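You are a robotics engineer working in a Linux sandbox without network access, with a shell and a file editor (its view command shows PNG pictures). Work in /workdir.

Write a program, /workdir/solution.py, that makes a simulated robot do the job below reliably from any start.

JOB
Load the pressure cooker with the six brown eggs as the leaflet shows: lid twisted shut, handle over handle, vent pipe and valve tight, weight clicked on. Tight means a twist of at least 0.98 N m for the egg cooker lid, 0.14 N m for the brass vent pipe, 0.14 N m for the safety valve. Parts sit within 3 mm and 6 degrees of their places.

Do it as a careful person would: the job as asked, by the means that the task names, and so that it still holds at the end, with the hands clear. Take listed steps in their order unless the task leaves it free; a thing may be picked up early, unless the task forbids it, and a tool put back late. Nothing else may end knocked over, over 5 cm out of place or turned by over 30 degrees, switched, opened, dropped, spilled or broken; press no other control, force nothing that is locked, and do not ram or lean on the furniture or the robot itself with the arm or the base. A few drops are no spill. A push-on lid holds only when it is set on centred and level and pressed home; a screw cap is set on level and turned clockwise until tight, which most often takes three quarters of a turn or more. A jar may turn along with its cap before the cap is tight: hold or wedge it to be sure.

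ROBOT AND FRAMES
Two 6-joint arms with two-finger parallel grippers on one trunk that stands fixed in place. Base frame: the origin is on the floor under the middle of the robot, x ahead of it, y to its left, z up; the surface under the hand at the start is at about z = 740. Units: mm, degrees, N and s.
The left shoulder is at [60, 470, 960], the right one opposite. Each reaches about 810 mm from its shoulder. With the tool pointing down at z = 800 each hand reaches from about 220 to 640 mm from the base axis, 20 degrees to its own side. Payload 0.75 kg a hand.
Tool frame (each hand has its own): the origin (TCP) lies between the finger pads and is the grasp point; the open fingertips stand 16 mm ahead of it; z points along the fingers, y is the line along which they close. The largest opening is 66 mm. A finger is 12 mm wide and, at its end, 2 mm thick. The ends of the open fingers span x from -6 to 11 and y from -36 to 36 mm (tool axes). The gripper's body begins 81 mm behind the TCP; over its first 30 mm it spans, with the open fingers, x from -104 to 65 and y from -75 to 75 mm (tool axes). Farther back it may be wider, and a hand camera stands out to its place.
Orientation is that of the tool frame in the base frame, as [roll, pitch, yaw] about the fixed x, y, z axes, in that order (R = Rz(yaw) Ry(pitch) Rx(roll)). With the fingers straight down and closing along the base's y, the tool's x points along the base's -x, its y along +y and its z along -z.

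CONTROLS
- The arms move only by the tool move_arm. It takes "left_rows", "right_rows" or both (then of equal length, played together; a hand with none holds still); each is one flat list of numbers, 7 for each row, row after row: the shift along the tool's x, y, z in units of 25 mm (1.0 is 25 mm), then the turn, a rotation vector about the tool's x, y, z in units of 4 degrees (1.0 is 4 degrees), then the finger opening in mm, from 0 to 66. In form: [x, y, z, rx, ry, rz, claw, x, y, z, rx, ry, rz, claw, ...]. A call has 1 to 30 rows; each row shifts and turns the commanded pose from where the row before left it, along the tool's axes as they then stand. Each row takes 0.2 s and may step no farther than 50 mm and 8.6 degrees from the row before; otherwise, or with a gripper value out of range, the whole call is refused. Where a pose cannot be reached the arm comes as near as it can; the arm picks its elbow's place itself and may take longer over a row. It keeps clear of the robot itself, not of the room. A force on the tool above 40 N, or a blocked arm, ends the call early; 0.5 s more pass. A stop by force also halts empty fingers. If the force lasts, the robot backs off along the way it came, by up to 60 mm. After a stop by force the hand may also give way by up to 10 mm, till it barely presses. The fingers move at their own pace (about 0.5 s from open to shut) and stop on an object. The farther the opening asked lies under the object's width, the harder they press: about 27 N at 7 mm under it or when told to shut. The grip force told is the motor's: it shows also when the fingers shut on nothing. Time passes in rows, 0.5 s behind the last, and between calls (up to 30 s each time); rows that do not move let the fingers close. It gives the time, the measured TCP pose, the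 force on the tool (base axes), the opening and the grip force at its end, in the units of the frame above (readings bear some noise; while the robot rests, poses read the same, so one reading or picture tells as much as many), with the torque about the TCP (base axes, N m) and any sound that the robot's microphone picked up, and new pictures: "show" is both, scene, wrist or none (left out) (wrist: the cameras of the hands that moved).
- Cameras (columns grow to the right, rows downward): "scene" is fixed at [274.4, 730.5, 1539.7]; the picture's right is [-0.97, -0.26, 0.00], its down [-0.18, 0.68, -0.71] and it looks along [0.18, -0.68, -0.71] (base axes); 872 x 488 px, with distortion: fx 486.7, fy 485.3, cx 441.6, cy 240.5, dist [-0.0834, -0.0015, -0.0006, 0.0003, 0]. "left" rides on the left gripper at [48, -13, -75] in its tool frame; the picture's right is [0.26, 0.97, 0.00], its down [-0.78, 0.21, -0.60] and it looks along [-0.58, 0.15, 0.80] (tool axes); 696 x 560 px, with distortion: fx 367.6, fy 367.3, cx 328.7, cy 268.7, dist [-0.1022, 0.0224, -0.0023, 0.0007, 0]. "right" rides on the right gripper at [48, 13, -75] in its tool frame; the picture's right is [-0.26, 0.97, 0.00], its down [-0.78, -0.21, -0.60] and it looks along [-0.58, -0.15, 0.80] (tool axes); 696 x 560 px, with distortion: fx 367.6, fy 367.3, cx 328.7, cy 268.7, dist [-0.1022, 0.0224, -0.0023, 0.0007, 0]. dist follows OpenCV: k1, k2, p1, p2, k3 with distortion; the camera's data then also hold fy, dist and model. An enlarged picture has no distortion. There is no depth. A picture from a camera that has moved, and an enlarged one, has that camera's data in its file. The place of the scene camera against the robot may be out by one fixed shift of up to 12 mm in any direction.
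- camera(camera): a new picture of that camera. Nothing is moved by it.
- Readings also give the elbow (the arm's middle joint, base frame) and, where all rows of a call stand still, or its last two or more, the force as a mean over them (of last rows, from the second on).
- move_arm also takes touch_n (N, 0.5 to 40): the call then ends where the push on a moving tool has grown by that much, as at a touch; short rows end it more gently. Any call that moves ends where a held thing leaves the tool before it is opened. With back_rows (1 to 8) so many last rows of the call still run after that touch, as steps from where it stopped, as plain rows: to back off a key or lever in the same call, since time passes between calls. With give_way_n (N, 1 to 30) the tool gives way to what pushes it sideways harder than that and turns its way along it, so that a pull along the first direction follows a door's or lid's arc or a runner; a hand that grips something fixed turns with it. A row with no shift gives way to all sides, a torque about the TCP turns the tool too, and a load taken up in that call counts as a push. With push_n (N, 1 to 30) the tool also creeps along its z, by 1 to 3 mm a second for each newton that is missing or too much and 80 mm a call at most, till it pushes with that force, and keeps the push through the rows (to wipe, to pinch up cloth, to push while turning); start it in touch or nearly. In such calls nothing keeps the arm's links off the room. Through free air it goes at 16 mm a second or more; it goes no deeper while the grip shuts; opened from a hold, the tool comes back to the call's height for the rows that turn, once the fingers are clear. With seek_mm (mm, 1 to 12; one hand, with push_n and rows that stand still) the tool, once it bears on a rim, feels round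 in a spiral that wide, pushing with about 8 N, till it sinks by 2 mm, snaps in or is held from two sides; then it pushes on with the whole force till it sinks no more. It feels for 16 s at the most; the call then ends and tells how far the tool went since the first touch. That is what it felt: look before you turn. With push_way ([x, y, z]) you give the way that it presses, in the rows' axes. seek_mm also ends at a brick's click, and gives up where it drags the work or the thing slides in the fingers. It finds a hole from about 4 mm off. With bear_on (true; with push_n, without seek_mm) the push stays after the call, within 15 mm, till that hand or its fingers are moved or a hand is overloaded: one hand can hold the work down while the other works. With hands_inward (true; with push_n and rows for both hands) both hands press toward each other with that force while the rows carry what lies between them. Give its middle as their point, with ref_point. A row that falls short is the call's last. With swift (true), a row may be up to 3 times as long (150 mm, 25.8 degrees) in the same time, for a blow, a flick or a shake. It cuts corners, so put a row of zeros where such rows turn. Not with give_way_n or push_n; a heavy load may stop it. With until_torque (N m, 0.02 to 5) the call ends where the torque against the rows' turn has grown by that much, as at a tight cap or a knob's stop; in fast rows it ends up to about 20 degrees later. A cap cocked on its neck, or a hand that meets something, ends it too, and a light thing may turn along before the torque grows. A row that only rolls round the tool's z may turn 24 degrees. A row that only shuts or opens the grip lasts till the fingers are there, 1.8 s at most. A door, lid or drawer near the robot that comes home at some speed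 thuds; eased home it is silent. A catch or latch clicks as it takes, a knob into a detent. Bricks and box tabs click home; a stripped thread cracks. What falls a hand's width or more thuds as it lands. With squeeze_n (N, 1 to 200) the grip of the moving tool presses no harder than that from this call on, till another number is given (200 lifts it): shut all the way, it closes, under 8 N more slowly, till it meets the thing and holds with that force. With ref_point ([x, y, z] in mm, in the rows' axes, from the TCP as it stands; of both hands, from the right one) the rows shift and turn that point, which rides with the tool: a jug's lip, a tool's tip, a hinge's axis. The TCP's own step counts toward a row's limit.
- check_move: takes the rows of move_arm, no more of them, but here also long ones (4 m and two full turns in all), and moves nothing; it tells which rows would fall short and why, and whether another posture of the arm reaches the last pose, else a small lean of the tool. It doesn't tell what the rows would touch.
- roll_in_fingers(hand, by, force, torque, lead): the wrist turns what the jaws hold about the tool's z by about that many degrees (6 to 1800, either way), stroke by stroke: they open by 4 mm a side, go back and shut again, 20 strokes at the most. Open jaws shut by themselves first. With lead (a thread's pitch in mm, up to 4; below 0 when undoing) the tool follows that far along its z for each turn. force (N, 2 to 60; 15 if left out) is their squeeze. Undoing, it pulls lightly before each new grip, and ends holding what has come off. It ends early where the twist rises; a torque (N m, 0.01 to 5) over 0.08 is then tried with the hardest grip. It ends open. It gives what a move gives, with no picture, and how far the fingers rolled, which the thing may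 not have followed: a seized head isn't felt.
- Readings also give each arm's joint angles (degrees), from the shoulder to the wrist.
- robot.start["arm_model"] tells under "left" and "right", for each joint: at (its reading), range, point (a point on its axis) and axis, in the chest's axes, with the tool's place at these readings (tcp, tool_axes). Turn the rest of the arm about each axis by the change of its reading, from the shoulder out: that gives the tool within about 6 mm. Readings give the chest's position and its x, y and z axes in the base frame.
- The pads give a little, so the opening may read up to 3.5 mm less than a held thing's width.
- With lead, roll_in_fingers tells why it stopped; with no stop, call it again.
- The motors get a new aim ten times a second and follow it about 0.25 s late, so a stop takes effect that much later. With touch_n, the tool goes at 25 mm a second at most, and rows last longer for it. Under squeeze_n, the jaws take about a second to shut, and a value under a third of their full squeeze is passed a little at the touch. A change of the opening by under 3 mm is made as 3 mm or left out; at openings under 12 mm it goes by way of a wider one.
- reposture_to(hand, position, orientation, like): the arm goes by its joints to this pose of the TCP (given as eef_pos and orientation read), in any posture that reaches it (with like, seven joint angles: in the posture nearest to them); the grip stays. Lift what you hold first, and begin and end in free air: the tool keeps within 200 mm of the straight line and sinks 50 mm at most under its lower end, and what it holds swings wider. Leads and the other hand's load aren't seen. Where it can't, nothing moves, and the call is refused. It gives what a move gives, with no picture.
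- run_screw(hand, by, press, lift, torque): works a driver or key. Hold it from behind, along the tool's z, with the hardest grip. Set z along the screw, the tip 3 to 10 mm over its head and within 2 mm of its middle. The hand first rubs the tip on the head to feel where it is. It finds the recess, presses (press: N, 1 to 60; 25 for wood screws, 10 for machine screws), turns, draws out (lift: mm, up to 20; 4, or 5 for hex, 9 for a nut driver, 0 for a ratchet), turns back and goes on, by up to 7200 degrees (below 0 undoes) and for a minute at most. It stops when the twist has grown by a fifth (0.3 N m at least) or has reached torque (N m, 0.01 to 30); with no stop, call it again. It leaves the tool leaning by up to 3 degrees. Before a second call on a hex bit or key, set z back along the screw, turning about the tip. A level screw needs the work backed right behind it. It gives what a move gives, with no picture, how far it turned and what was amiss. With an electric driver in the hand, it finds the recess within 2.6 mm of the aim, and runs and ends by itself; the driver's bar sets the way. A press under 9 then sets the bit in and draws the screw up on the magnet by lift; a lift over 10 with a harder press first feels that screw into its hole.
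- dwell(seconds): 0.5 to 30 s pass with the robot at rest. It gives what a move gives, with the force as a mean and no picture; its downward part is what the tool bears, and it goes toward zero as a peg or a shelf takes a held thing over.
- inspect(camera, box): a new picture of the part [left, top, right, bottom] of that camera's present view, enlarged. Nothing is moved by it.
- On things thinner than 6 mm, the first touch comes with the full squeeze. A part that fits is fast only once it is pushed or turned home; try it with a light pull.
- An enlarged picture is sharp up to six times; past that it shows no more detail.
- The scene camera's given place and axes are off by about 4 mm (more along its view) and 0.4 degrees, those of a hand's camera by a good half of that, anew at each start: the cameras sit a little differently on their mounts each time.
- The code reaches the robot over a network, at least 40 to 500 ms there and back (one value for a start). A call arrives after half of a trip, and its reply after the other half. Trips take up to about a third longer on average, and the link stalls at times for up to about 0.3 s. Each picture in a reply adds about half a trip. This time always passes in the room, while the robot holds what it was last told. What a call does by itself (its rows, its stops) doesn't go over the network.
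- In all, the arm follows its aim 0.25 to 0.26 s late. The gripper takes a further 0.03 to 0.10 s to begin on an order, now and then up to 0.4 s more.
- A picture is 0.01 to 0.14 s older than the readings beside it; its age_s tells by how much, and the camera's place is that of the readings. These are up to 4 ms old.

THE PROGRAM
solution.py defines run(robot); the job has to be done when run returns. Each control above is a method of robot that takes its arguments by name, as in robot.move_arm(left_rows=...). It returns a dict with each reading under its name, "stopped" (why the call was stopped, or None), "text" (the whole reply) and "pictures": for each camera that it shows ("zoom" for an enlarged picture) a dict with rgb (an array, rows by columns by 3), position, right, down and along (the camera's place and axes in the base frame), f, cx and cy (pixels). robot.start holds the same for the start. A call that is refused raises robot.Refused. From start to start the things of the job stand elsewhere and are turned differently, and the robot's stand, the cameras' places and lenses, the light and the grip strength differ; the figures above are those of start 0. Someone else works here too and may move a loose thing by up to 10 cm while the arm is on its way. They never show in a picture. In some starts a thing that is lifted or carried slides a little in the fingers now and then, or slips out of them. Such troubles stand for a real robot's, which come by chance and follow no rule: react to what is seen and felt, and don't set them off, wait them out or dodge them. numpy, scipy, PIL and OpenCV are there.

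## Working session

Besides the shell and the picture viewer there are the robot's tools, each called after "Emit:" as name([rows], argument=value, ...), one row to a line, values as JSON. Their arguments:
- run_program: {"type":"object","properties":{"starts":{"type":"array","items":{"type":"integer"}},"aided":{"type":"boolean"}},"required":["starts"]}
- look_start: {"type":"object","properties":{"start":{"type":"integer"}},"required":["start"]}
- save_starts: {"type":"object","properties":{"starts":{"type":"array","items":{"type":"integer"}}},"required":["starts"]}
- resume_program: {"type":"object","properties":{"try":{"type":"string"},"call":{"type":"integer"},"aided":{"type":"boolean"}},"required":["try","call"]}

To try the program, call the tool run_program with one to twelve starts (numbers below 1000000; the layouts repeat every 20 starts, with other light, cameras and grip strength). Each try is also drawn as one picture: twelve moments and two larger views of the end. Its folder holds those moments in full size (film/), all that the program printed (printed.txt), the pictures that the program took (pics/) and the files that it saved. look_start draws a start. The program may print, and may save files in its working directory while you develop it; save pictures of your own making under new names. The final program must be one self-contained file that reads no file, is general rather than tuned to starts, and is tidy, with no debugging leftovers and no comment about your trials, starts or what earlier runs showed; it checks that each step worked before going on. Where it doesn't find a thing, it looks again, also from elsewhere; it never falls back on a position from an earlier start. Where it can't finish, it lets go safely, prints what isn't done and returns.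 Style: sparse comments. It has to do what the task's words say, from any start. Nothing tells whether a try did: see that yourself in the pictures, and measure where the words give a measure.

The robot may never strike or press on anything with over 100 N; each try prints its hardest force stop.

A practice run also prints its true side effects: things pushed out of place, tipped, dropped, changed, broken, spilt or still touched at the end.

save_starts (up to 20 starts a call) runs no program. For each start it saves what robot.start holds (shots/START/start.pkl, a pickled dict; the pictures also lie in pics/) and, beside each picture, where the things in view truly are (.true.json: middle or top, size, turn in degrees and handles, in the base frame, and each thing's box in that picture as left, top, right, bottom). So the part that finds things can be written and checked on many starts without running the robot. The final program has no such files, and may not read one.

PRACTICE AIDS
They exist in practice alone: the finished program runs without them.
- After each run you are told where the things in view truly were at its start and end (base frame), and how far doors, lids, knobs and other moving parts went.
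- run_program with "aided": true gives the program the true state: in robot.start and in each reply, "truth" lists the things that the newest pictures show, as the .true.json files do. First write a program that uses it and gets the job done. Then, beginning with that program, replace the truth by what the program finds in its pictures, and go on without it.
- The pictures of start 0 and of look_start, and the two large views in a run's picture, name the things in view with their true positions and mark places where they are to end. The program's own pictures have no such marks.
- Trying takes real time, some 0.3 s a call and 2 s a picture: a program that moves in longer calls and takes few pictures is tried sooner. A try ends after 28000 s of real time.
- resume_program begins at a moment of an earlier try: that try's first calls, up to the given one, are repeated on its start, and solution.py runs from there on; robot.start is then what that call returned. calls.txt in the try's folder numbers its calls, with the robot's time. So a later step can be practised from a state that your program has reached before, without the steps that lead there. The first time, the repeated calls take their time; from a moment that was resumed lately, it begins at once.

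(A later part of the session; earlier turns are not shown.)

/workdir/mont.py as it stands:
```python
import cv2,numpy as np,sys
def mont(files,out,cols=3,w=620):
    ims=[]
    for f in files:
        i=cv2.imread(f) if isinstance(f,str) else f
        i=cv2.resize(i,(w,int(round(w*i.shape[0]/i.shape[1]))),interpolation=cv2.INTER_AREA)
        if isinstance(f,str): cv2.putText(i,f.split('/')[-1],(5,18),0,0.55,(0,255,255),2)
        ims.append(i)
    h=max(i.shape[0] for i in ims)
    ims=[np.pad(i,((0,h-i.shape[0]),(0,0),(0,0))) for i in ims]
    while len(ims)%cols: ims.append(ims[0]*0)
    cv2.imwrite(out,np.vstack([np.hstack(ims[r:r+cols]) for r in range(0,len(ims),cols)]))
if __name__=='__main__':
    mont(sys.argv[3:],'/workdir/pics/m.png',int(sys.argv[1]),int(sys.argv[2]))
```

```bash
cd /workdir && grep -v "^ *\[[0-9]*\] l fingers 0 {} " runs/031_start26/log.txt | awk '/\[716\]/{f=1} f' | grep -v "inspect\|^  look" | cut -c1-235; cd runs/031_start26; python3 ../../mont.py 4 400 zoom_pipeend.png zoom_alve0.png zoom_alvestop.png zoom_alveend.png zoom_w0.png zoom_w1.png zoom_w2.png
```

```text
   [716] l n3 at [382.1 239.9 953.1] lag [ 0.8 -0.2 -2.  -0.   0.2 -0.3] F [ 7.7 -3.1 -0.3] M [-0.02, -0.05, -0.09] gap 66.1
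   [717] l n3 at [380.7 240.  875.8] lag [ 2.2 -0.2 -1.5  0.  -0.2  0.3] F [ 1.3 -1.4  3.6] M [0.02, 0.03, 0.07] gap 66.1
     fingers 0.88/1/75; lid 0.90/0/55 [417.5 100.  842. ] 263.9; weight 0.76/0/65 [383.5 238.6 751.7]
   [719] l n3 at [382.8 239.6 833.4] lag [ 0.   0.3  0.8 -0.  -0.  -0.2] F [ 0.5 -0.5  2.8] M [0.0, 0.07, -0.04] gap 43.0
     lid 0.91/1/59 [417.5 100.  842.1] 263.9; weight 0.81/0/67 [383.7 238.5 751.7]
   [721] l n2 at [384.3 239.7 825.3] lag [-1.3  0.1  0.4 -0.1  0.  -0.3] F [ 0.3 -1.3  2.5] M [-0.02, 0.1, 0.1] gap 43.0 supp -0.2
   [722] l n2 at [384.  238.9 817.2] lag [-1.1  0.9  1.2  0.1 -0.1  0.1] F [ 1.9 -0.8  2.8] M [0.09, 0.05, 0.05] gap 43.0 supp 0.0
   [723] l n2 at [384.2 239.2 810.9] lag [-1.3  0.6  0.2  0.2 -0.1  0.1] F [ 1.5 -0.4  3.3] M [0.04, 0.08, 0.01] gap 43.0 supp 0.5
   [724] l n2 at [383.1 239.7 803.1] lag [-0.1  0.1  0.8  0.2  0.   0.1] F [0.7 0.3 1.7] M [0.02, 0.11, -0.06] gap 43.0 supp -1.1
   [725] l n2 at [382.2 238.9 797.3] lag [ 0.7  0.8 -0.7 -0.3  0.2  0.1] F [ 1.2 -0.5  2.6] M [0.04, 0.08, -0.07] gap 43.0 supp -0.2
   [726] l n3 at [382.4 238.2 790.1] lag [ 0.5  1.6 -0.8  0.   0.2  0.1] F [-0.2 -0.1  4.5] M [-0.1, -0.1, 0.01] gap 43.0 supp 1.7
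   [727] l fingers 0 {'squeeze_n': 200} gap 26.8 force 32.9 at [382.2 238.  790. ]
   NOTE gripped: weight est [383.7 238.5 751.7] yaw 1.2 tilt 0.1 [ 0.  -0.1] | true [379. 239. 752.] yaw 0 tilt 0 z [752.0, 788.0] 
   [730] l n5 at [382.4 237.7 830.3] lag [-0.3  0.2 -0.3  0.2 -0.1 -0. ] F [ 0.3 -0.1 -5.4] M [-0.05, -0.05, -0.01] gap 26.8
     weight 0.85/2/85 [ 0.2 -0.3 37.2] t1.0; lid 0.87/0/63 [417.5 100.  842. ] 263.9
   NOTE lifted: weight est [382.8 237.3 793.4] yaw 1.6 tilt 0.7 [ 0.6 -0.3] | true [379. 239. 793.] yaw 0 tilt 0 z [793.0, 829.0] 
   [733] l n12 at [383.6 238.9 965.3] lag [-1.1 -1.3  1.3 -0.3  0.1 -0.6] F [ 0.5  0.5 -5.4] M [-0.1, -0.08, -0.01] gap 26.8
   [734] l n22 at [419.4 100.4 996.9] lag [-1.  -0.2  3.4 -0.5 -0.2  0.2] F [-9.6  8.4 -6.4] M [-0.06, -0.01, 0.06] gap 26.8
     weight 0.82/3/79 [ 0.2 -0.2 38.1]; NO lid 0.33/2/124 [417.8 100.2 842. ] 264.2; NO safety valve 0.00/0/70 [423.  158.7 880. ] 22.5; vent pipe 0.76/1/57 [417.2 100.6 880.1]
   [736] l n4 at [417.7 101.3 968.8] lag [ 0.5 -1.1  4.2 -0.4 -0.4 -0.2] F [ 10.3 -11.   -0.1] M [0.04, 0.09, -0.06] gap 26.8
     weight 0.83/2/81 [ 0.3 -0.1 38.7]; NO lid 0.33/1/129 [417.6 100.1 842. ] 263.9; NO safety valve 0.03/0/70 [423.2 158.7 880.1] 22.5; vent pipe 0.69/0/39 [417.2 100.6 880.1]
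   NOTE over: weight est [416.9 101.6 930.2] yaw 236.3 tilt 1.1 [ 1.  -0.5] | true [415. 103. 930.] yaw 0 tilt 1 z [930.0, 966.0] 
   NOTE over: lid est [417.6 100.1 842. ] yaw 264.0 tilt 0.2 [ 0.2 -0. ] | true [414.6 102.6 842. ] yaw 244 tilt 0 z [842.0, 896.0] 
   [740] l n2 at [418.5 100.2 964.7] lag [-0.6 -0.1 -0.2 -0.1 -0.  -0.1] F [ 10.8 -10.8   1.1] M [0.02, 0.09, -0.08] gap 26.8 supp -0.2
   [741] l n2 at [417.8  99.8 960.1] lag [ 0.1  0.3  0.1  0.   0.3 -0. ] F [ 10.2 -10.3  -0.1] M [0.02, 0.12, 0.02] gap 26.8 supp -0.8
   [742] l n2 at [416.1  99.7 955. ] lag [ 1.8  0.4  0.7  0.1 -0.2  0.5] F [-0.1  0.1  0.5] M [-0.06, -0.06, 0.04] gap 26.8 supp -0.1
   [743] l n1 at [417.3 101.4 954.3] lag [ 0.6 -1.3  0.4 -0.1 -0.2 -0.1] F [-6.1  7.  -2.3] M [0.02, 0.04, -0.07] gap 26.8
   [744] l n1 at [417.9 101.2 954.6] lag [-0.  -1.1  0.1 -0.1 -0.1 -0.2] F [-6.4  6.9 -2.2] M [-0.01, 0.05, 0.01] gap 26.8
   [745] l n1 at [418.6 100.4 954.9] lag [-0.7 -0.3 -0.2  0.   0.1 -0.2] F [-7.6  8.1 -3. ] M [-0.06, -0.13, 0.0] gap 26.8
   NOTE boss [417.8 100.  879. ]: weight est [418.5 100.3 916.2] yaw 236.3 tilt 0.1 [-0.1  0. ] | true [416. 102. 916.] yaw 0 tilt 0 z [916.0, 952.0] 
   [747] l n1 at [417.6 100.8 951.1] lag [ 0.3 -0.7  1.2 -0.  -0.1  0. ] F [ 2.4 -2.3  2.7] M [0.08, 0.01, 0.07] gap 26.8 supp 2.1
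   [748] l n1 at [417.8 100.6 950. ] lag [ 0.1 -0.5 -0.4  0.1 -0.1  0. ] F [ 0.9 -1.1  2.2] M [0.09, 0.0, 0.04] gap 26.8 supp 1.6
   [749] l n1 at [417.9 100.7 947. ] lag [-0.  -0.5 -0.  -0.1  0.1  0.1] F [ 0.8 -1.6  3.2] M [0.0, 0.1, -0.07] gap 26.8 supp 2.6
   [750] l n1 at [417.7 100.5 943.8] lag [ 0.2 -0.3  0.5 -0.2  0.   0.1] F [-0.8  1.7  1.1] M [-0.01, -0.04, -0.01] gap 26.8 supp 0.5
   [751] l n1 at [417.7 100.1 940.2] lag [ 0.2  0.1  1.5  0.1 -0.2 -0.2] F [ 1.8 -1.9  2.2] M [0.1, 0.06, -0.09] gap 26.8 supp 1.6
   [752] l n1 at [417.9 100.  939.2] lag [-0.   0.2 -0.2 -0.  -0.2 -0.1] F [ 0.4 -2.1  3.1] M [0.1, 0.13, -0.01] gap 26.8 supp 2.5
   [753] l n1 at [418.3 100.  937.5] lag [-0.4  0.2 -1.1 -0.1 -0.   0.1] F [ 4.  -3.7  2. ] M [0.14, 0.22, 0.04] gap 26.8 supp 1.4
   [754] l n1 at [418.4  99.9 934.4] lag [-0.5  0.2 -0.7 -0.1  0.2  0.1] F [ 4.7 -4.8  2.1] M [0.15, 0.1, 0.02] gap 26.8 supp 1.5
   NOTE in: weight est [418.4  99.9 895.7] yaw 236.0 tilt 0.2 [-0.2 -0.1] | true [416. 102. 895.] yaw 0 tilt 1 z [895.0, 932.0] 
== checkpoint weighton call 755
   NOTE push 8 F [ 2.9 -2.6 10.3]: weight est [418.5  99.6 893.3] yaw 236.1 tilt 0.8 [-0.6  0.5] | true [416. 102. 893.] yaw 0 tilt 1 z [893.0, 929.0] 
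   NOTE push 16 F [-0.2  1.5 16.5]: weight est [419.3  99.  892.7] yaw 236.1 tilt 1.8 [-1.3  1.2] | true [416. 102. 892.] yaw 0 tilt 2 z [892.0, 930.0] 
   [761] move_arm {'push_n': 28} | None | heard: snap
   NOTE push 28 F [ 0.   2.1 21.1]: weight est [425.1  98.3 873.2] yaw 236.4 tilt 2.9 [-2.3  1.8] | true [416. 102. 892.] yaw 0 tilt 0 z [892.0, 928.0] 
   [764] l fingers 45 {} gap 45.2 force 0.1 at [420.4  99.5 892.1]
   [765] l n5 at [419.2  98.9 950.1] lag [ 1.2  0.6 21.8 -0.9 -1.4  0.2] F [-0.3  0.  -3.6] M [0.02, -0.06, 0.06] gap 45.2
     NO lid 0.27/2/136 [417.7 100.  842. ] 264.0; NO weight 0.36/3/75 [423.6 100.2 873.5]; NO safety valve 0.01/0/70 [423.4 158.7 880.1] 22.4; NO vent pipe 0.41/19/43 [416.7 100.5 880. ]
     NO lid 0.27/4/147 [417.4  99.8 842. ] 264.1; NO weight 0.32/6/51 [422.7 100.4 874.4]; NO safety valve 0.07/0/70 [423.3 158.7 880. ] 22.4; NO vent pipe 0.08/0/31 [417.2 100.6 880.2]
   NOTE end: weight est [425.1  98.3 873.2] yaw 236.4 tilt 0.0 [ 0. -0.] | true [416. 102. 892.] yaw 0 tilt 0 z [892.0, 928.0] 
   NOTE end: lid est [417.6 100.1 842. ] yaw 264.0 tilt 0.2 [ 0.2 -0. ] | true [415.6 101.6 842. ] yaw 244 tilt 0 z [842.0, 896.0] 
calls 770 looks 106 cpu 12 wall 677
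```

View /workdir/pics/m.png

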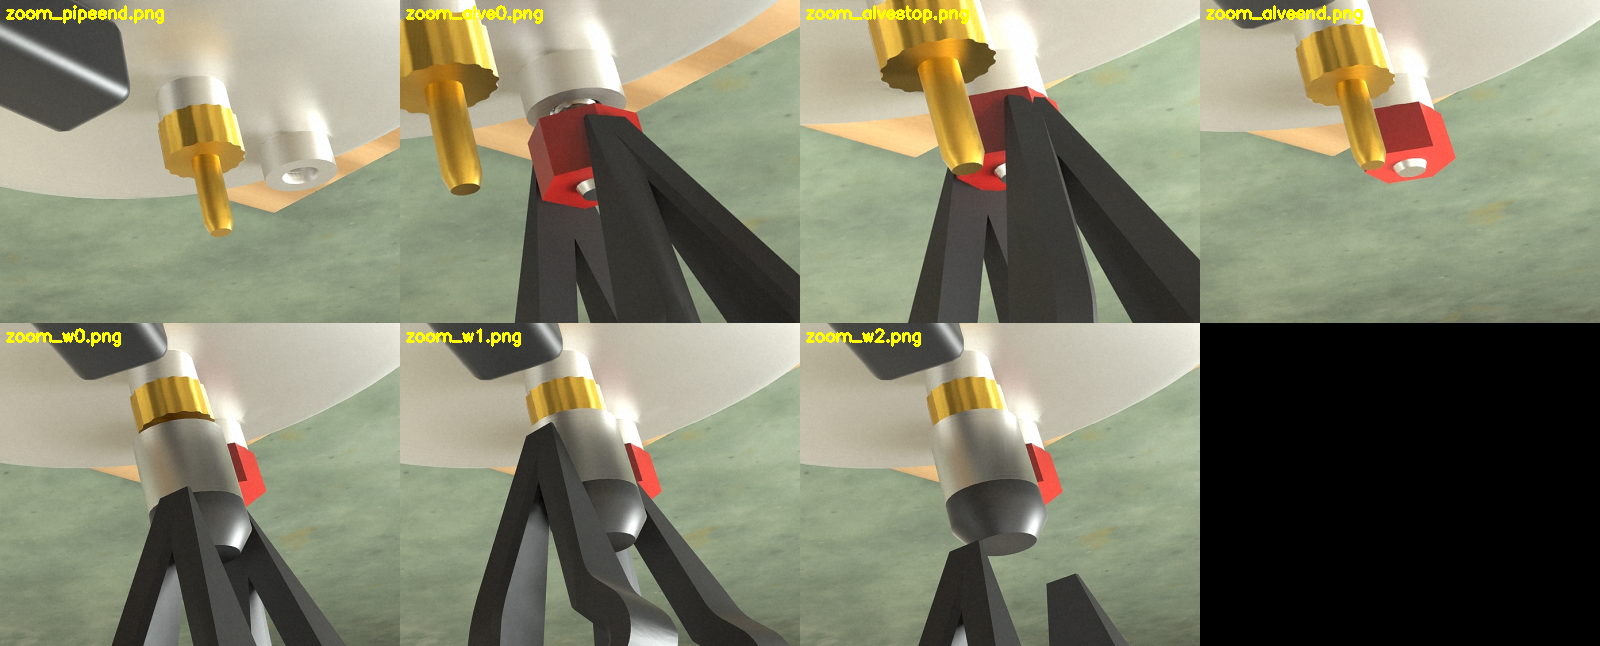

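```bash
cd /workdir
grep -h "NOTE left\|NOTE released: egg\|NOTE set down.*egg\|NOTE over: egg" runs/02[234]*/log.txt | cut -c1-200 | tail -44; grep -h "heard" runs/*/log.txt | cut -c1-160 | sort | uniq -c | sort -rn | head -20
```

```text
   NOTE over: egg 5 est [ 425.8 -167.3  848.1] yaw 121.4 tilt 1.0 [0.3 1. ] | true [ 424. -166.  849.] yaw 0 tilt 1 z [820.0, 877.0] 
   NOTE set down [ 0.1 -0.6 -1.4]: egg 5 est [ 426.2 -169.3  790.8] yaw 121.1 tilt 1.3 [0.6 1.2] | true [ 424. -167.  792.] yaw 0 tilt 1 z [763.0, 820.0] 
   NOTE released: egg 5 est [ 426.2 -169.3  790.8] yaw 121.1 tilt 0.0 [0. 0.] | true [ 425. -167.  791.] yaw 0 tilt 1 z [763.0, 819.0] 
   NOTE left: egg 5 est [ 426.4 -168.9  790.2] yaw 121.0 tilt 0.7 [-0.6 -0.3] | true [ 425. -167.  791.] yaw 0 tilt 1 z [763.0, 819.0] 
   NOTE over: egg 1 est [ 483.7 -157.1  844.7] yaw 359.5 tilt 2.4 [-1.3  2. ] | true [ 482. -156.  845.] yaw 0 tilt 1 z [817.0, 874.0] 
   NOTE set down [-1.   0.4 -1.9]: egg 1 est [ 481.4 -154.3  790.4] yaw 359.3 tilt 2.2 [-1.1  1.9] | true [ 480. -153.  791.] yaw 0 tilt 1 z [763.0, 820.0] 
   NOTE released: egg 1 est [ 481.4 -154.3  790.4] yaw 359.3 tilt 0.0 [0. 0.] | true [ 480. -153.  791.] yaw 0 tilt 1 z [763.0, 819.0] 
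   NOTE left: egg 1 est [ 481.8 -154.3  790.1] yaw 359.4 tilt 0.6 [0.2 0.6] | true [ 480. -153.  791.] yaw 0 tilt 1 z [763.0, 819.0] 
   NOTE over: egg 3 est [497.8 -97.6 846.3] yaw 59.7 tilt 2.1 [-2.  -0.8] | true [496. -96. 847.] yaw 0 tilt 1 z [819.0, 875.0] 
   NOTE set down [-0.5  0.6 -2.1]: egg 3 est [497.2 -98.5 790.2] yaw 59.9 tilt 1.9 [-1.7 -0.7] | true [496. -96. 792.] yaw 0 tilt 1 z [764.0, 820.0] 
   NOTE released: egg 3 est [497.2 -98.5 790.2] yaw 59.9 tilt 0.0 [0. 0.] | true [496. -97. 791.] yaw 0 tilt 1 z [763.0, 820.0] 
   NOTE left: egg 3 est [497.2 -98.8 789.6] yaw 59.8 tilt 0.0 [-0. -0.] | true [496. -97. 791.] yaw 0 tilt 1 z [763.0, 820.0] 
   NOTE over: egg 6 est [456.3 -57.  847. ] yaw 329.2 tilt 2.0 [ 0.1 -2. ] | true [455. -55. 848.] yaw 0 tilt 1 z [820.0, 876.0] 
   NOTE set down [-0.4 -0.5 -2.9]: egg 6 est [457.  -57.7 789.4] yaw 328.9 tilt 2.3 [-0.5 -2.3] | true [456. -55. 791.] yaw 0 tilt 0 z [763.0, 819.0] 
   NOTE released: egg 6 est [457.  -57.7 789.4] yaw 328.9 tilt 0.0 [0. 0.] | true [455. -55. 791.] yaw 0 tilt 0 z [763.0, 819.0] 
   NOTE left: egg 6 est [456.5 -57.2 789.2] yaw 328.6 tilt 0.7 [-0.6  0.4] | true [455. -55. 791.] yaw 0 tilt 3 z [762.0, 820.0] 
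   NOTE over: egg 4 est [402.9 -71.1 849.5] yaw 15.1 tilt 2.2 [ 1. -2.] | true [401. -69. 851.] yaw 0 tilt 1 z [822.0, 879.0] 
   NOTE set down [ 0.3 -0.6 -1.5]: egg 4 est [401.2 -72.  790.8] yaw 15.2 tilt 2.2 [ 1.4 -1.6] | true [399. -70. 792.] yaw 0 tilt 0 z [764.0, 820.0] 
   NOTE released: egg 4 est [401.2 -72.  790.8] yaw 15.2 tilt 0.0 [0. 0.] | true [399. -70. 791.] yaw 0 tilt 1 z [763.0, 819.0] 
   NOTE left: egg 4 est [400.9 -71.9 789.3] yaw 15.1 tilt 0.5 [-0.3  0.4] | true [399. -70. 791.] yaw 0 tilt 1 z [763.0, 819.0] 
   NOTE over: egg 2 est [ 385.4 -128.8  845.4] yaw 30.6 tilt 0.1 [ 0.  -0.1] | true [ 383. -127.  846.] yaw 0 tilt 2 z [817.0, 875.0] 
   NOTE set down [ 1.1 -0.   0.5]: egg 2 est [ 386.3 -127.6  792.7] yaw 30.4 tilt 0.7 [-0.6 -0.5] | true [ 385. -125.  794.] yaw 0 tilt 3 z [765.0, 823.0] 
   NOTE released: egg 2 est [ 386.3 -127.6  792.7] yaw 30.4 tilt 0.0 [0. 0.] | true [ 383. -125.  791.] yaw 0 tilt 2 z [762.0, 820.0] 
   NOTE left: egg 2 est [ 385.1 -127.7  790.3] yaw 30.4 tilt 1.0 [-1.  0.] | true [ 383. -125.  791.] yaw 0 tilt 2 z [762.0, 820.0] 
      1    [761] move_arm {'push_n': 28} | None | heard: snap
```

```bash
cd /workdir && awk '/checkpoint rack/{f=1} f{print} /checkpoint egg0/{exit}' runs/023_start26/log.txt | cut -c1-220 | head -80; grep -n "checkpoint" runs/023_start26/log.txt; for n in 19 38 83 328; do grep "^$n " runs/023_start26/calls.txt; done
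```

```text
== checkpoint rack call 83
   [84] r n8 at [ 434.6 -272.1  891.2] lag [ 2.8 -2.3 -2.4 -0.3  0.4  0.1] F [ 7.5  4.  -1.8] M [0.0, 0.01, 0.12] gap 65.9
   [85] r n1 at [ 435.  -274.9  876.6] lag [ 2.8  0.4  3.   0.2 -0.8  0.1] F [-7.2 -3.2  0.1] M [0.01, -0.05, -0.09] gap 65.9
  look 21 [86] right at [ 435.  -274.9  876.6]
     pot 0.79/3/76 [ 441.7 -113.2  751.8] 223.8; egg 1 0.92/4/70; egg 3 0.82/0/50; egg 4 0.89/0/48; egg 5 0.92/0/70; egg 6 0.89/0/70
   [87] r n3 at [ 439.3 -275.7  844. ] lag [-1.4  1.2 -1.1 -0.2 -0.2 -0.2] F [1.1 0.7 2. ] M [-0.01, 0.04, 0.0] gap 58.0
  look 22 [88] right at [ 439.3 -275.7  844. ]
     pot 0.81/1/46 [ 441.8 -113.   751.7] 223.9; egg 1 0.89/0/47; egg 3 0.70/0/27; egg 4 0.86/0/45; egg 5 0.92/1/70; egg 6 0.85/1/56
   [89] r n2 at [ 438.5 -274.5  836.8] lag [-0.7  0.1 -0.2  0.1 -0.1  0.1] F [1.6 0.5 2.3] M [0.01, 0.06, 0.05] gap 58.0 supp 0.0
   [90] r n2 at [ 437.2 -274.8  830.4] lag [ 0.6  0.3 -0.7  0.1  0.1 -0. ] F [1.9 0.4 3.1] M [-0.06, 0.03, -0.02] gap 58.0 supp 0.8
   [91] r n2 at [ 437.4 -274.5  823.1] lag [ 0.4  0.1 -0.4  0.1  0.1 -0.3] F [2.  0.4 3. ] M [-0.1, 0.09, -0.04] gap 58.0 supp 0.5
   [92] r n2 at [ 437.7 -274.5  815.6] lag [ 0.2  0.1  0.2  0.1  0.2 -0.4] F [0.4 0.8 2. ] M [-0.07, 0.05, 0.13] gap 58.0 supp -0.5
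   [93] r n2 at [ 437.4 -273.8  808.7] lag [ 0.4 -0.6 -0.  -0.   0.  -0. ] F [-0.3  1.1  2.8] M [-0.06, 0.02, -0.04] gap 58.0 supp 0.1
   [94] r n2 at [ 438.1 -275.3  802.2] lag [-0.3  0.8 -0.5 -0.1  0.1 -0.1] F [1.8 1.5 3.3] M [-0.05, 0.07, 0.01] gap 58.0 supp 0.4
   [95] r n2 at [ 437.9 -275.5  794.8] lag [-0.1  1.1 -0.1 -0.2  0.1  0.1] F [1.2 0.4 2.1] M [-0.1, 0.04, 0.05] gap 58.0 supp -0.8
   [96] r fingers 0 {'squeeze_n': 8} gap 41.8 force 8.7 at [ 437.8 -274.9  791.9]
   [97] r fingers 0 {} gap 41.8 force 8.6 at [ 437.7 -274.9  792.2]
   NOTE gripped: egg 5 est [ 434.9 -271.5  785.1] yaw 1.6 tilt 0.0 [ 0. -0.] | true [ 433. -270.  785.] yaw 0 tilt 0 z [757.0, 814.0] 
   [99] r n5 at [ 438.9 -274.6  837.1] lag [-1.3 -0.3  0.1  0.2  0.1  0.2] F [-0.9 -0.7 -5.7] M [0.04, -0.03, 0.03] gap 41.8
   NOTE lifted: egg 5 est [ 436.1 -271.1  830. ] yaw 1.4 tilt 0.2 [-0.1  0.1] | true [ 434. -270.  831.] yaw 0 tilt 1 z [803.0, 859.0] 
  look 23 [101] right at [ 438.9 -274.6  837.1]
     egg 5 0.85/1/59 [ 3.7 -0.   8.2] t7.0; pot 0.84/1/45 [ 441.4 -113.2  751.7] 222.7; egg 4 0.85/0/49; egg 6 0.88/1/58
   [102] r n5 at [ 438.6 -275.   900.9] lag [0.4 0.5 1.7 0.1 0.  0.5] F [-0.6  0.2 -6. ] M [0.04, -0.05, 0.02] gap 41.8
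   [103] r n21 at [ 429.8 -166.2  901.3] lag [-2.6  1.6  1.2  0.6 -0.5 -0.1] F [-8.4 -7.6 -1.6] M [0.07, -0.03, -0.08] gap 41.8
   [104] r n1 at [ 426.3 -165.6  897.4] lag [ 0.9  1.2  2.  -0.1 -0.1 -0.1] F [ 8.9  8.1 -1.2] M [-0.06, 0.01, 0.11] gap 41.8
  look 24 [105] right at [ 426.3 -165.6  897.4]
     egg 5 0.83/2/57 [ 3.7 -0.1  7.9] t5.6; lid 0.69/1/107 [551.3 268.5 752.1] 216.1; NO pot 0.46/0/243 [ 441.6 -113.1  751.7] 222.6; rack 0.94/1/160 [ 441.7 -113.   755.3] 14.3
   [106] r n5 at [ 426.9 -163.2  856. ] lag [ 0.3 -1.3 -1.5 -0.2  0.1 -0.1] F [1.6 1.4 1.7] M [-0.01, 0.08, 0.1] gap 41.8
  look 25 [107] right at [ 426.9 -163.2  856. ]
     egg 5 0.88/1/58 [ 3.6 -0.1  8.1] t4.8; NO lid 0.41/0/31 [551.2 268.7 752.1] 216.2; pot 0.92/0/228 [ 441.6 -113.1  751.7] 222.9; rack 0.93/0/191 [ 441.8 -112.9  755.5] 14.3
   NOTE over: egg 5 est [ 425.8 -167.3  848.1] yaw 121.4 tilt 1.0 [0.3 1. ] | true [ 424. -166.  849.] yaw 0 tilt 1 z [820.0, 877.0] 
   [109] r n2 at [ 426.4 -163.5  849. ] lag [ 0.8 -0.9 -0.8 -0.2  0.2  0.1] F [1.3 1.1 3.8] M [0.02, 0.11, 0.03] gap 41.8 supp 1.5
   [110] r n3 at [ 425.8 -164.4  839.7] lag [ 1.4 -0.1  0.7 -0.1  0.2 -0.1] F [1.1 1.8 1.9] M [-0.01, 0.07, -0.05] gap 41.8 supp -0.4
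   [111] r n2 at [ 426.7 -164.9  831.9] lag [ 0.5  0.5  0.9  0.2 -0.1 -0.2] F [-6.2 -4.   0.7] M [-0.02, 0.05, -0.08] gap 41.8 supp -1.6
   [112] r n2 at [ 428.1 -165.5  824.7] lag [-1.   1.   0.4  0.1 -0.   0.1] F [0.4 0.2 2.5] M [-0.09, 0.02, -0.02] gap 41.8 supp 0.2
   [113] r n2 at [ 427.5 -165.9  817.2] lag [-0.3  1.4  0.3 -0.  -0.1  0.1] F [1.7 0.9 1.7] M [-0.04, 0.01, 0.1] gap 41.8 supp -0.4
   [114] r n2 at [ 427.6 -165.2  809.1] lag [-0.4  0.7  0.7  0.1 -0.1  0.2] F [ 0.2 -0.4  1.8] M [-0.02, 0.12, 0.0] gap 41.8 supp -0.3
   [115] r n1 at [ 426.3 -163.6  806.2] lag [ 0.9 -0.9 -0.5  0.2 -0.1 -0. ] F [0.2 1.2 1.1] M [-0.01, 0.1, 0.01] gap 41.8 supp -1.0
   [116] r n2 at [ 427.2 -162.9  801.7] lag [-0.1 -1.5  0.6  0.1  0.1 -0.1] F [1.5 1.8 2.1] M [-0.07, 0.05, -0.03] gap 41.8 supp 0.0
   [117] r n1 at [ 427.3 -165.1  798.5] lag [-0.2  0.5  0.3  0.  -0.2  0.1] F [-2.6 -1.2  1.8] M [-0.01, -0.06, -0.01] gap 41.8 supp -0.3
   NOTE set down [ 0.1 -0.6 -1.4]: egg 5 est [ 426.2 -169.3  790.8] yaw 121.1 tilt 1.3 [0.6 1.2] | true [ 424. -167.  792.] yaw 0 tilt 1 z [763.0, 820.0] 
   [119] r fingers 48 {} gap 47.7 force 0.1 at [ 427.5 -165.1  797. ]
   NOTE released: egg 5 est [ 426.2 -169.3  790.8] yaw 121.1 tilt 0.0 [0. 0.] | true [ 425. -167.  791.] yaw 0 tilt 1 z [763.0, 819.0] 
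   [121] r n2 at [ 427.9 -164.2  806.4] lag [-0.4 -0.9 -1.4 -0.2 -0.  -0.2] F [-0.9  0.4 -4.5] M [-0.01, -0.09, 0.06] gap 47.7
   [122] r n12 at [ 428.4 -163.5  896.5] lag [-0.4 -0.7 -0.1 -0.2 -0.1 -0.1] F [ 0.1 -0.6 -5.5] M [-0.01, -0.12, -0.05] gap 47.7
  look 26 [123] right at [ 428.4 -163.5  896.5]
     lid 0.76/0/117 [550.8 268.1 752.1] 216.1; pot 0.58/0/246 [ 441.6 -113.1  751.7] 222.9; rack 0.96/0/197 [ 441.8 -113.1  755.5] 14.4; egg 5 0.88/1/70
   NOTE left: egg 5 est [ 426.4 -168.9  790.2] yaw 121.0 tilt 0.7 [-0.6 -0.3] | true [ 425. -167.  791.] yaw 0 tilt 1 z [763.0, 819.0] 
== checkpoint egg0 call 124
28:== checkpoint survey call 19
51:== checkpoint pot call 38
106:== checkpoint rack call 83
154:== checkpoint egg0 call 124
201:== checkpoint egg1 call 164
250:== checkpoint egg2 call 206
298:== checkpoint egg3 call 248
345:== checkpoint egg4 call 288
392:== checkpoint egg5 call 328
19 47.0 s move_arm
38 79.8 s camera
83 154.6 s camera
328 539.2 s camera
```

```bash
cd /workdir && awk '/checkpoint lifted/{f=1} f{print}' runs/025_start26/log.txt | grep -v "^  look" | cut -c1-210 | grep -v "supp -\?[0-2]\.[0-9]$" | head -75
```

```text
== checkpoint lifted call 365
   [366] r n6 at [ 282.  -117.1  978.8] lag [-0.7  0.9  1.3  0.2  0.3 -0.3] F [5.2 6.5 1. ] M [-0.02, 0.07, 0.08] gap 65.9
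     lid 0.50/4/103 [77.  -0.1 32. ] 179.8 t15.1; pot 0.74/2/266 [442.9  74.5 751.8] 259.6; egg 1 0.81/0/52; egg 4 0.68/1/25; egg 6 0.80/1/49
   [368] l n14 at [455.9  15.6 961.1] lag [ 0.3  1.  -4.4 -0.   0.2 -0.1] F [-11.4  11.4  -6.2] M [-0.04, 0.04, -0.1] gap 27.5
   [369] l n5 at [459.6  11.3 930.1] lag [ 1.9 -0.2  2.3 -0.3 -0.1  0.2] F [-3.6  3.  -1.4] M [0.06, 0.04, 0.09] gap 27.5
     lid 0.71/6/144 [77.3 -0.  33.1] 180.2 t14.4
     lid 0.65/9/177 [77.2 -0.  33.6] 180.4 t14.9; pot 0.72/2/183 [444.   76.6 751.8] 259.1
   NOTE over: lid est [442.8  74.8 876.5] yaw 284.8 tilt 0.6 [0.6 0.1] | true [441.9  76.5 873. ] yaw 285 tilt 1 z [873.0, 932.0] 
   [375] l n3 at [461.1  15.6 906.2] lag [ 0.8 -2.4  4.9 -0.4 -0.3  0.1] F [-0.2 -0.7 -5.6] M [-0.17, -0.07, 0.08] gap 27.5 supp -4.7
     lid 0.69/3/179 [77.3 -0.  33.8] 180.8 t15.0; pot 0.75/3/100 [444.4  76.8 751.9] 259.0
   NOTE close: lid est [443.1  79.7 853.8] yaw 284.7 tilt 0.7 [ 0.6 -0.4] | true [440.9  80.5 852. ] yaw 285 tilt 1 z [852.0, 911.0] 
   [381] l n2 at [463.4  13.1 894.4] lag [-1.   0.3 -5.9  0.1  0.1 -0.1] F [ 5.7 -3.4  9.9] M [0.43, 0.11, 0.06] gap 27.5 supp 10.8
   NOTE set down: lid est [445.4  76.4 841.6] yaw 285.0 tilt 0.1 [-0.   0.1] | true [442.9  78.2 842. ] yaw 286 tilt 0 z [842.0, 897.0] 
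   [383] l fingers 50 {} gap 49.7 force 0.1 at [463.1  12.9 894.5]
   [384] l n9 at [458.5  18.2 971.4] lag [-0.9  0.6 -6.7  0.4  0.6  0. ] F [-1.   1.6 -3. ] M [-0.1, 0.01, -0.1] gap 49.7
     lid 0.80/0/178 [445.8  76.2 840.8] 284.8; pot 0.63/2/76 [444.4  76.7 751.9] 258.9
     lid 0.70/2/151 [445.7  76.3 840.8] 285.1
   NOTE released: lid est [445.7  76.3 840.8] yaw 285.1 tilt 0.5 [0.2 0.4] | true [442.9  77.2 842. ] yaw 286 tilt 0 z [842.0, 897.0] 
   NOTE released: pot est [444.5  76.6 751.9] yaw 258.9 tilt 0.1 [-0.1  0.1] | true [442.4  77.8 752. ] yaw 260 tilt 0 z [752.0, 852.0] 
== checkpoint lidon call 388
   [389] l n6 at [466.2 196.1 936.3] lag [ 1.1 -1.9 -4.   0.3  0.3 -0.7] F [ 8.6 -4.9 -0.7] M [0.07, 0.1, 0.0] gap 65.5
     fingers 0.85/1/74; lid 0.66/12/228 [445.7  76.  841.2] 285.3; pot 0.72/6/79 [444.9  76.9 752. ] 259.1
   [391] l n3 at [465.6 192.3 888.4] lag [ 1.9  2.1  3.7  0.3 -0.4  0.4] F [-2.1  1.5  1.1] M [-0.01, 0.13, 0.08] gap 65.5
     fingers 0.88/1/75; NO lid 0.22/2/205 [445.5  75.9 841.2] 285.3; pot 0.56/3/103 [444.9  76.7 752. ] 259.1
   [399] l fingers 0 {'squeeze_n': 200} gap 59.8 force 33.0 at [467.6 194.9 846.5]
   [400] l fingers 0 {} gap 59.8 force 32.7 at [467.7 194.9 846.4]
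   [401] r n10 at [482.9 -76.8 959.5] lag [-3.6  2.7  2.2 -0.2 -0.5  0.6] F [-13.9  -8.2  -3.3] M [-0.03, -0.05, -0.11] gap 65.9
     lid 0.80/3/231 [445.3  75.9 841.1] 285.4; pot 0.55/6/54 [444.9  76.3 752.1] 259.1
   [403] r n3 at [484.5 -68.2 923.4] lag [ 0.4 -0.6 -0.9 -0.1  0.5 -0.2] F [2.4 1.  3. ] M [-0.01, 0.12, -0.03] gap 43.7
     lid 0.73/8/198 [445.3  75.9 841.5] 285.4; pot 0.56/2/55 [445.1  76.2 752.2] 259.1
   NOTE ready: lid est [445.3  75.8 841.5] yaw 285.4 tilt 0.4 [0.2 0.4] | true [442.9  77.2 842. ] yaw 286 tilt 0 z [842.0, 897.0] 
   [412] r n4 at [473.1 -74.9 874. ] lag [-2.7  2.3  3.1 -0.1  0.3  0.4] F [13.9  9.7 -1.8] M [0.0, 0.07, 0.09] gap 44.1 supp -4.4
   NOTE turning: lid est [445.3  75.8 841.5] yaw 285.4 tilt 0.4 [0.2 0.4] | true [442.8  78.  842. ] yaw 283 tilt 0 z [842.0, 896.0] 
   NOTE turning: pot est [445.1  76.2 752.2] yaw 259.1 tilt 0.3 [-0.3  0.1] | true [442.4  77.8 752. ] yaw 260 tilt 0 z [752.0, 852.0] 
   [415] r n4 at [461.3 -77.2 874.3] lag [-5.1  2.7  2.8 -0.2  0.2  0.5] F [15.7 10.1 -1.6] M [0.02, 0.07, 0.12] gap 44.3 supp -4.2
   NOTE turning: lid est [445.3  75.8 841.5] yaw 285.4 tilt 0.4 [0.2 0.4] | true [441.8  77.8 842. ] yaw 279 tilt 0 z [842.0, 896.0] 
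   NOTE turning: pot est [445.1  76.2 752.2] yaw 259.1 tilt 0.3 [-0.3  0.1] | true [442.4  77.8 752. ] yaw 260 tilt 0 z [752.0, 852.0] 
   [418] r n4 at [447.4 -79.8 875.3] lag [-5.6  5.1  1.9 -0.2  0.9  0.8] F [10.7  8.6 -3.7] M [0.14, -0.09, 0.1] gap 44.5 supp -6.3
   NOTE turning: lid est [445.3  75.8 841.5] yaw 285.4 tilt 0.4 [0.2 0.4] | true [442.9  77.4 842. ] yaw 273 tilt 0 z [842.0, 896.0] 
   NOTE turning: pot est [445.1  76.2 752.2] yaw 259.1 tilt 0.3 [-0.3  0.1] | true [442.3  77.6 752. ] yaw 259 tilt 0 z [752.0, 852.0] 
   [421] r n4 at [436.  -80.1 875.6] lag [-8.6  6.4  1.6 -0.2  1.   0.9] F [13.7  7.7 -2.1] M [0.0, 0.06, 0.18] gap 44.5 supp -4.7
   NOTE turning: lid est [445.3  75.8 841.5] yaw 285.4 tilt 0.4 [0.2 0.4] | true [440.   76.5 842. ] yaw 270 tilt 0 z [842.0, 896.0] 
   NOTE turning: pot est [445.1  76.2 752.2] yaw 259.1 tilt 0.3 [-0.3  0.1] | true [440.3  76.6 752. ] yaw 259 tilt 0 z [752.0, 852.0] 
   [424] r n4 at [423.6 -80.2 876.3] lag [-10.4   8.9   0.9   0.    1.1   1.1] F [13.7  8.4 -3.2] M [-0.01, 0.06, 0.17] gap 44.5 supp -5.8
   NOTE turning: lid est [445.3  75.8 841.5] yaw 285.4 tilt 0.4 [0.2 0.4] | true [438.1  75.4 842. ] yaw 266 tilt 0 z [842.0, 896.0] 
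   NOTE turning: pot est [445.1  76.2 752.2] yaw 259.1 tilt 0.3 [-0.3  0.1] | true [438.1  75.4 752. ] yaw 258 tilt 0 z [752.0, 852.0] 
   [427] r fingers 66 {} gap 66.1 force 0.1 at [413.1 -73.6 875.4]
   [428] l fingers 66 {} gap 66.1 force 0.0 at [466.3 192.1 846.6]
   [429] l n5 at [466.9 192.8 914.3] lag [-0.6 -0.8  2.5 -0.1  0.  -0.1] F [ 0.3  0.2 -5. ] M [-0.06, -0.09, 0.0] gap 66.1
   [430] r n4 at [411.4 -73.7 933.4] lag [ 1.7  0.   2.1 -0.2 -0.1  0.4] F [ 0.9 -1.4 -5.5] M [0.09, -0.05, 0.03] gap 66.1
     lid 0.68/8/241 [439.5  74.  842. ] 265.6; NO pot 0.32/9/81 [447.1  66.4 752.2] 254.3
   NOTE turned: lid est [439.5  74.  842. ] yaw 265.6 tilt 0.1 [0.1 0.1] | true [437.1  75.4 842. ] yaw 266 tilt 0 z [842.0, 896.0] 
   NOTE turned: pot est [445.4  76.3 752.2] yaw 259.1 tilt 0.3 [-0.3  0.1] | true [437.1  75.4 752. ] yaw 258 tilt 0 z [752.0, 852.0] 
== checkpoint turned call 433
   TRUTH lid [437.1  75.4 842. ] 266.0 tilt 0 [842.0, 896.0] {}
   TRUTH vent pipe [380. 370. 764.] 0 tilt 0 [756.0, 798.0] {}
   TRUTH safety valve [380. 305. 764.] 270.0 tilt 0 [756.0, 780.0] {}
   TRUTH pot [437.1  75.4 752. ] 258.0 tilt 0 [752.0, 852.0] {}
calls 434 looks 73 cpu 10 wall 322
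```

```bash
cd /workdir && grep -n "look 6[6-9]\|look 7" runs/025_start26/log.txt | cut -c1-80; python3 crop.py 025_start26 70:lid@-70,0,10:70 69:lid@-40,0,10:110 72:lid@130,0,10:70 73:lid@130,0,10:100 >/dev/null
```

```text
58:  look 66 [376] right at [ 281.7 -117.   979.3]
68:  look 67 [385] right at [ 281.8 -117.   979.3]
70:  look 68 [386] left at [458.4  18.3 971.4]
76:  look 69 [390] left at [466.2 196.1 936.3]
79:  look 70 [392] left at [465.6 192.3 888.4]
90:  look 71 [402] right at [482.9 -76.8 959.5]
93:  look 72 [404] right at [484.5 -68.2 923.4]
121:  look 73 [431] right at [411.4 -73.7 933.4]
```

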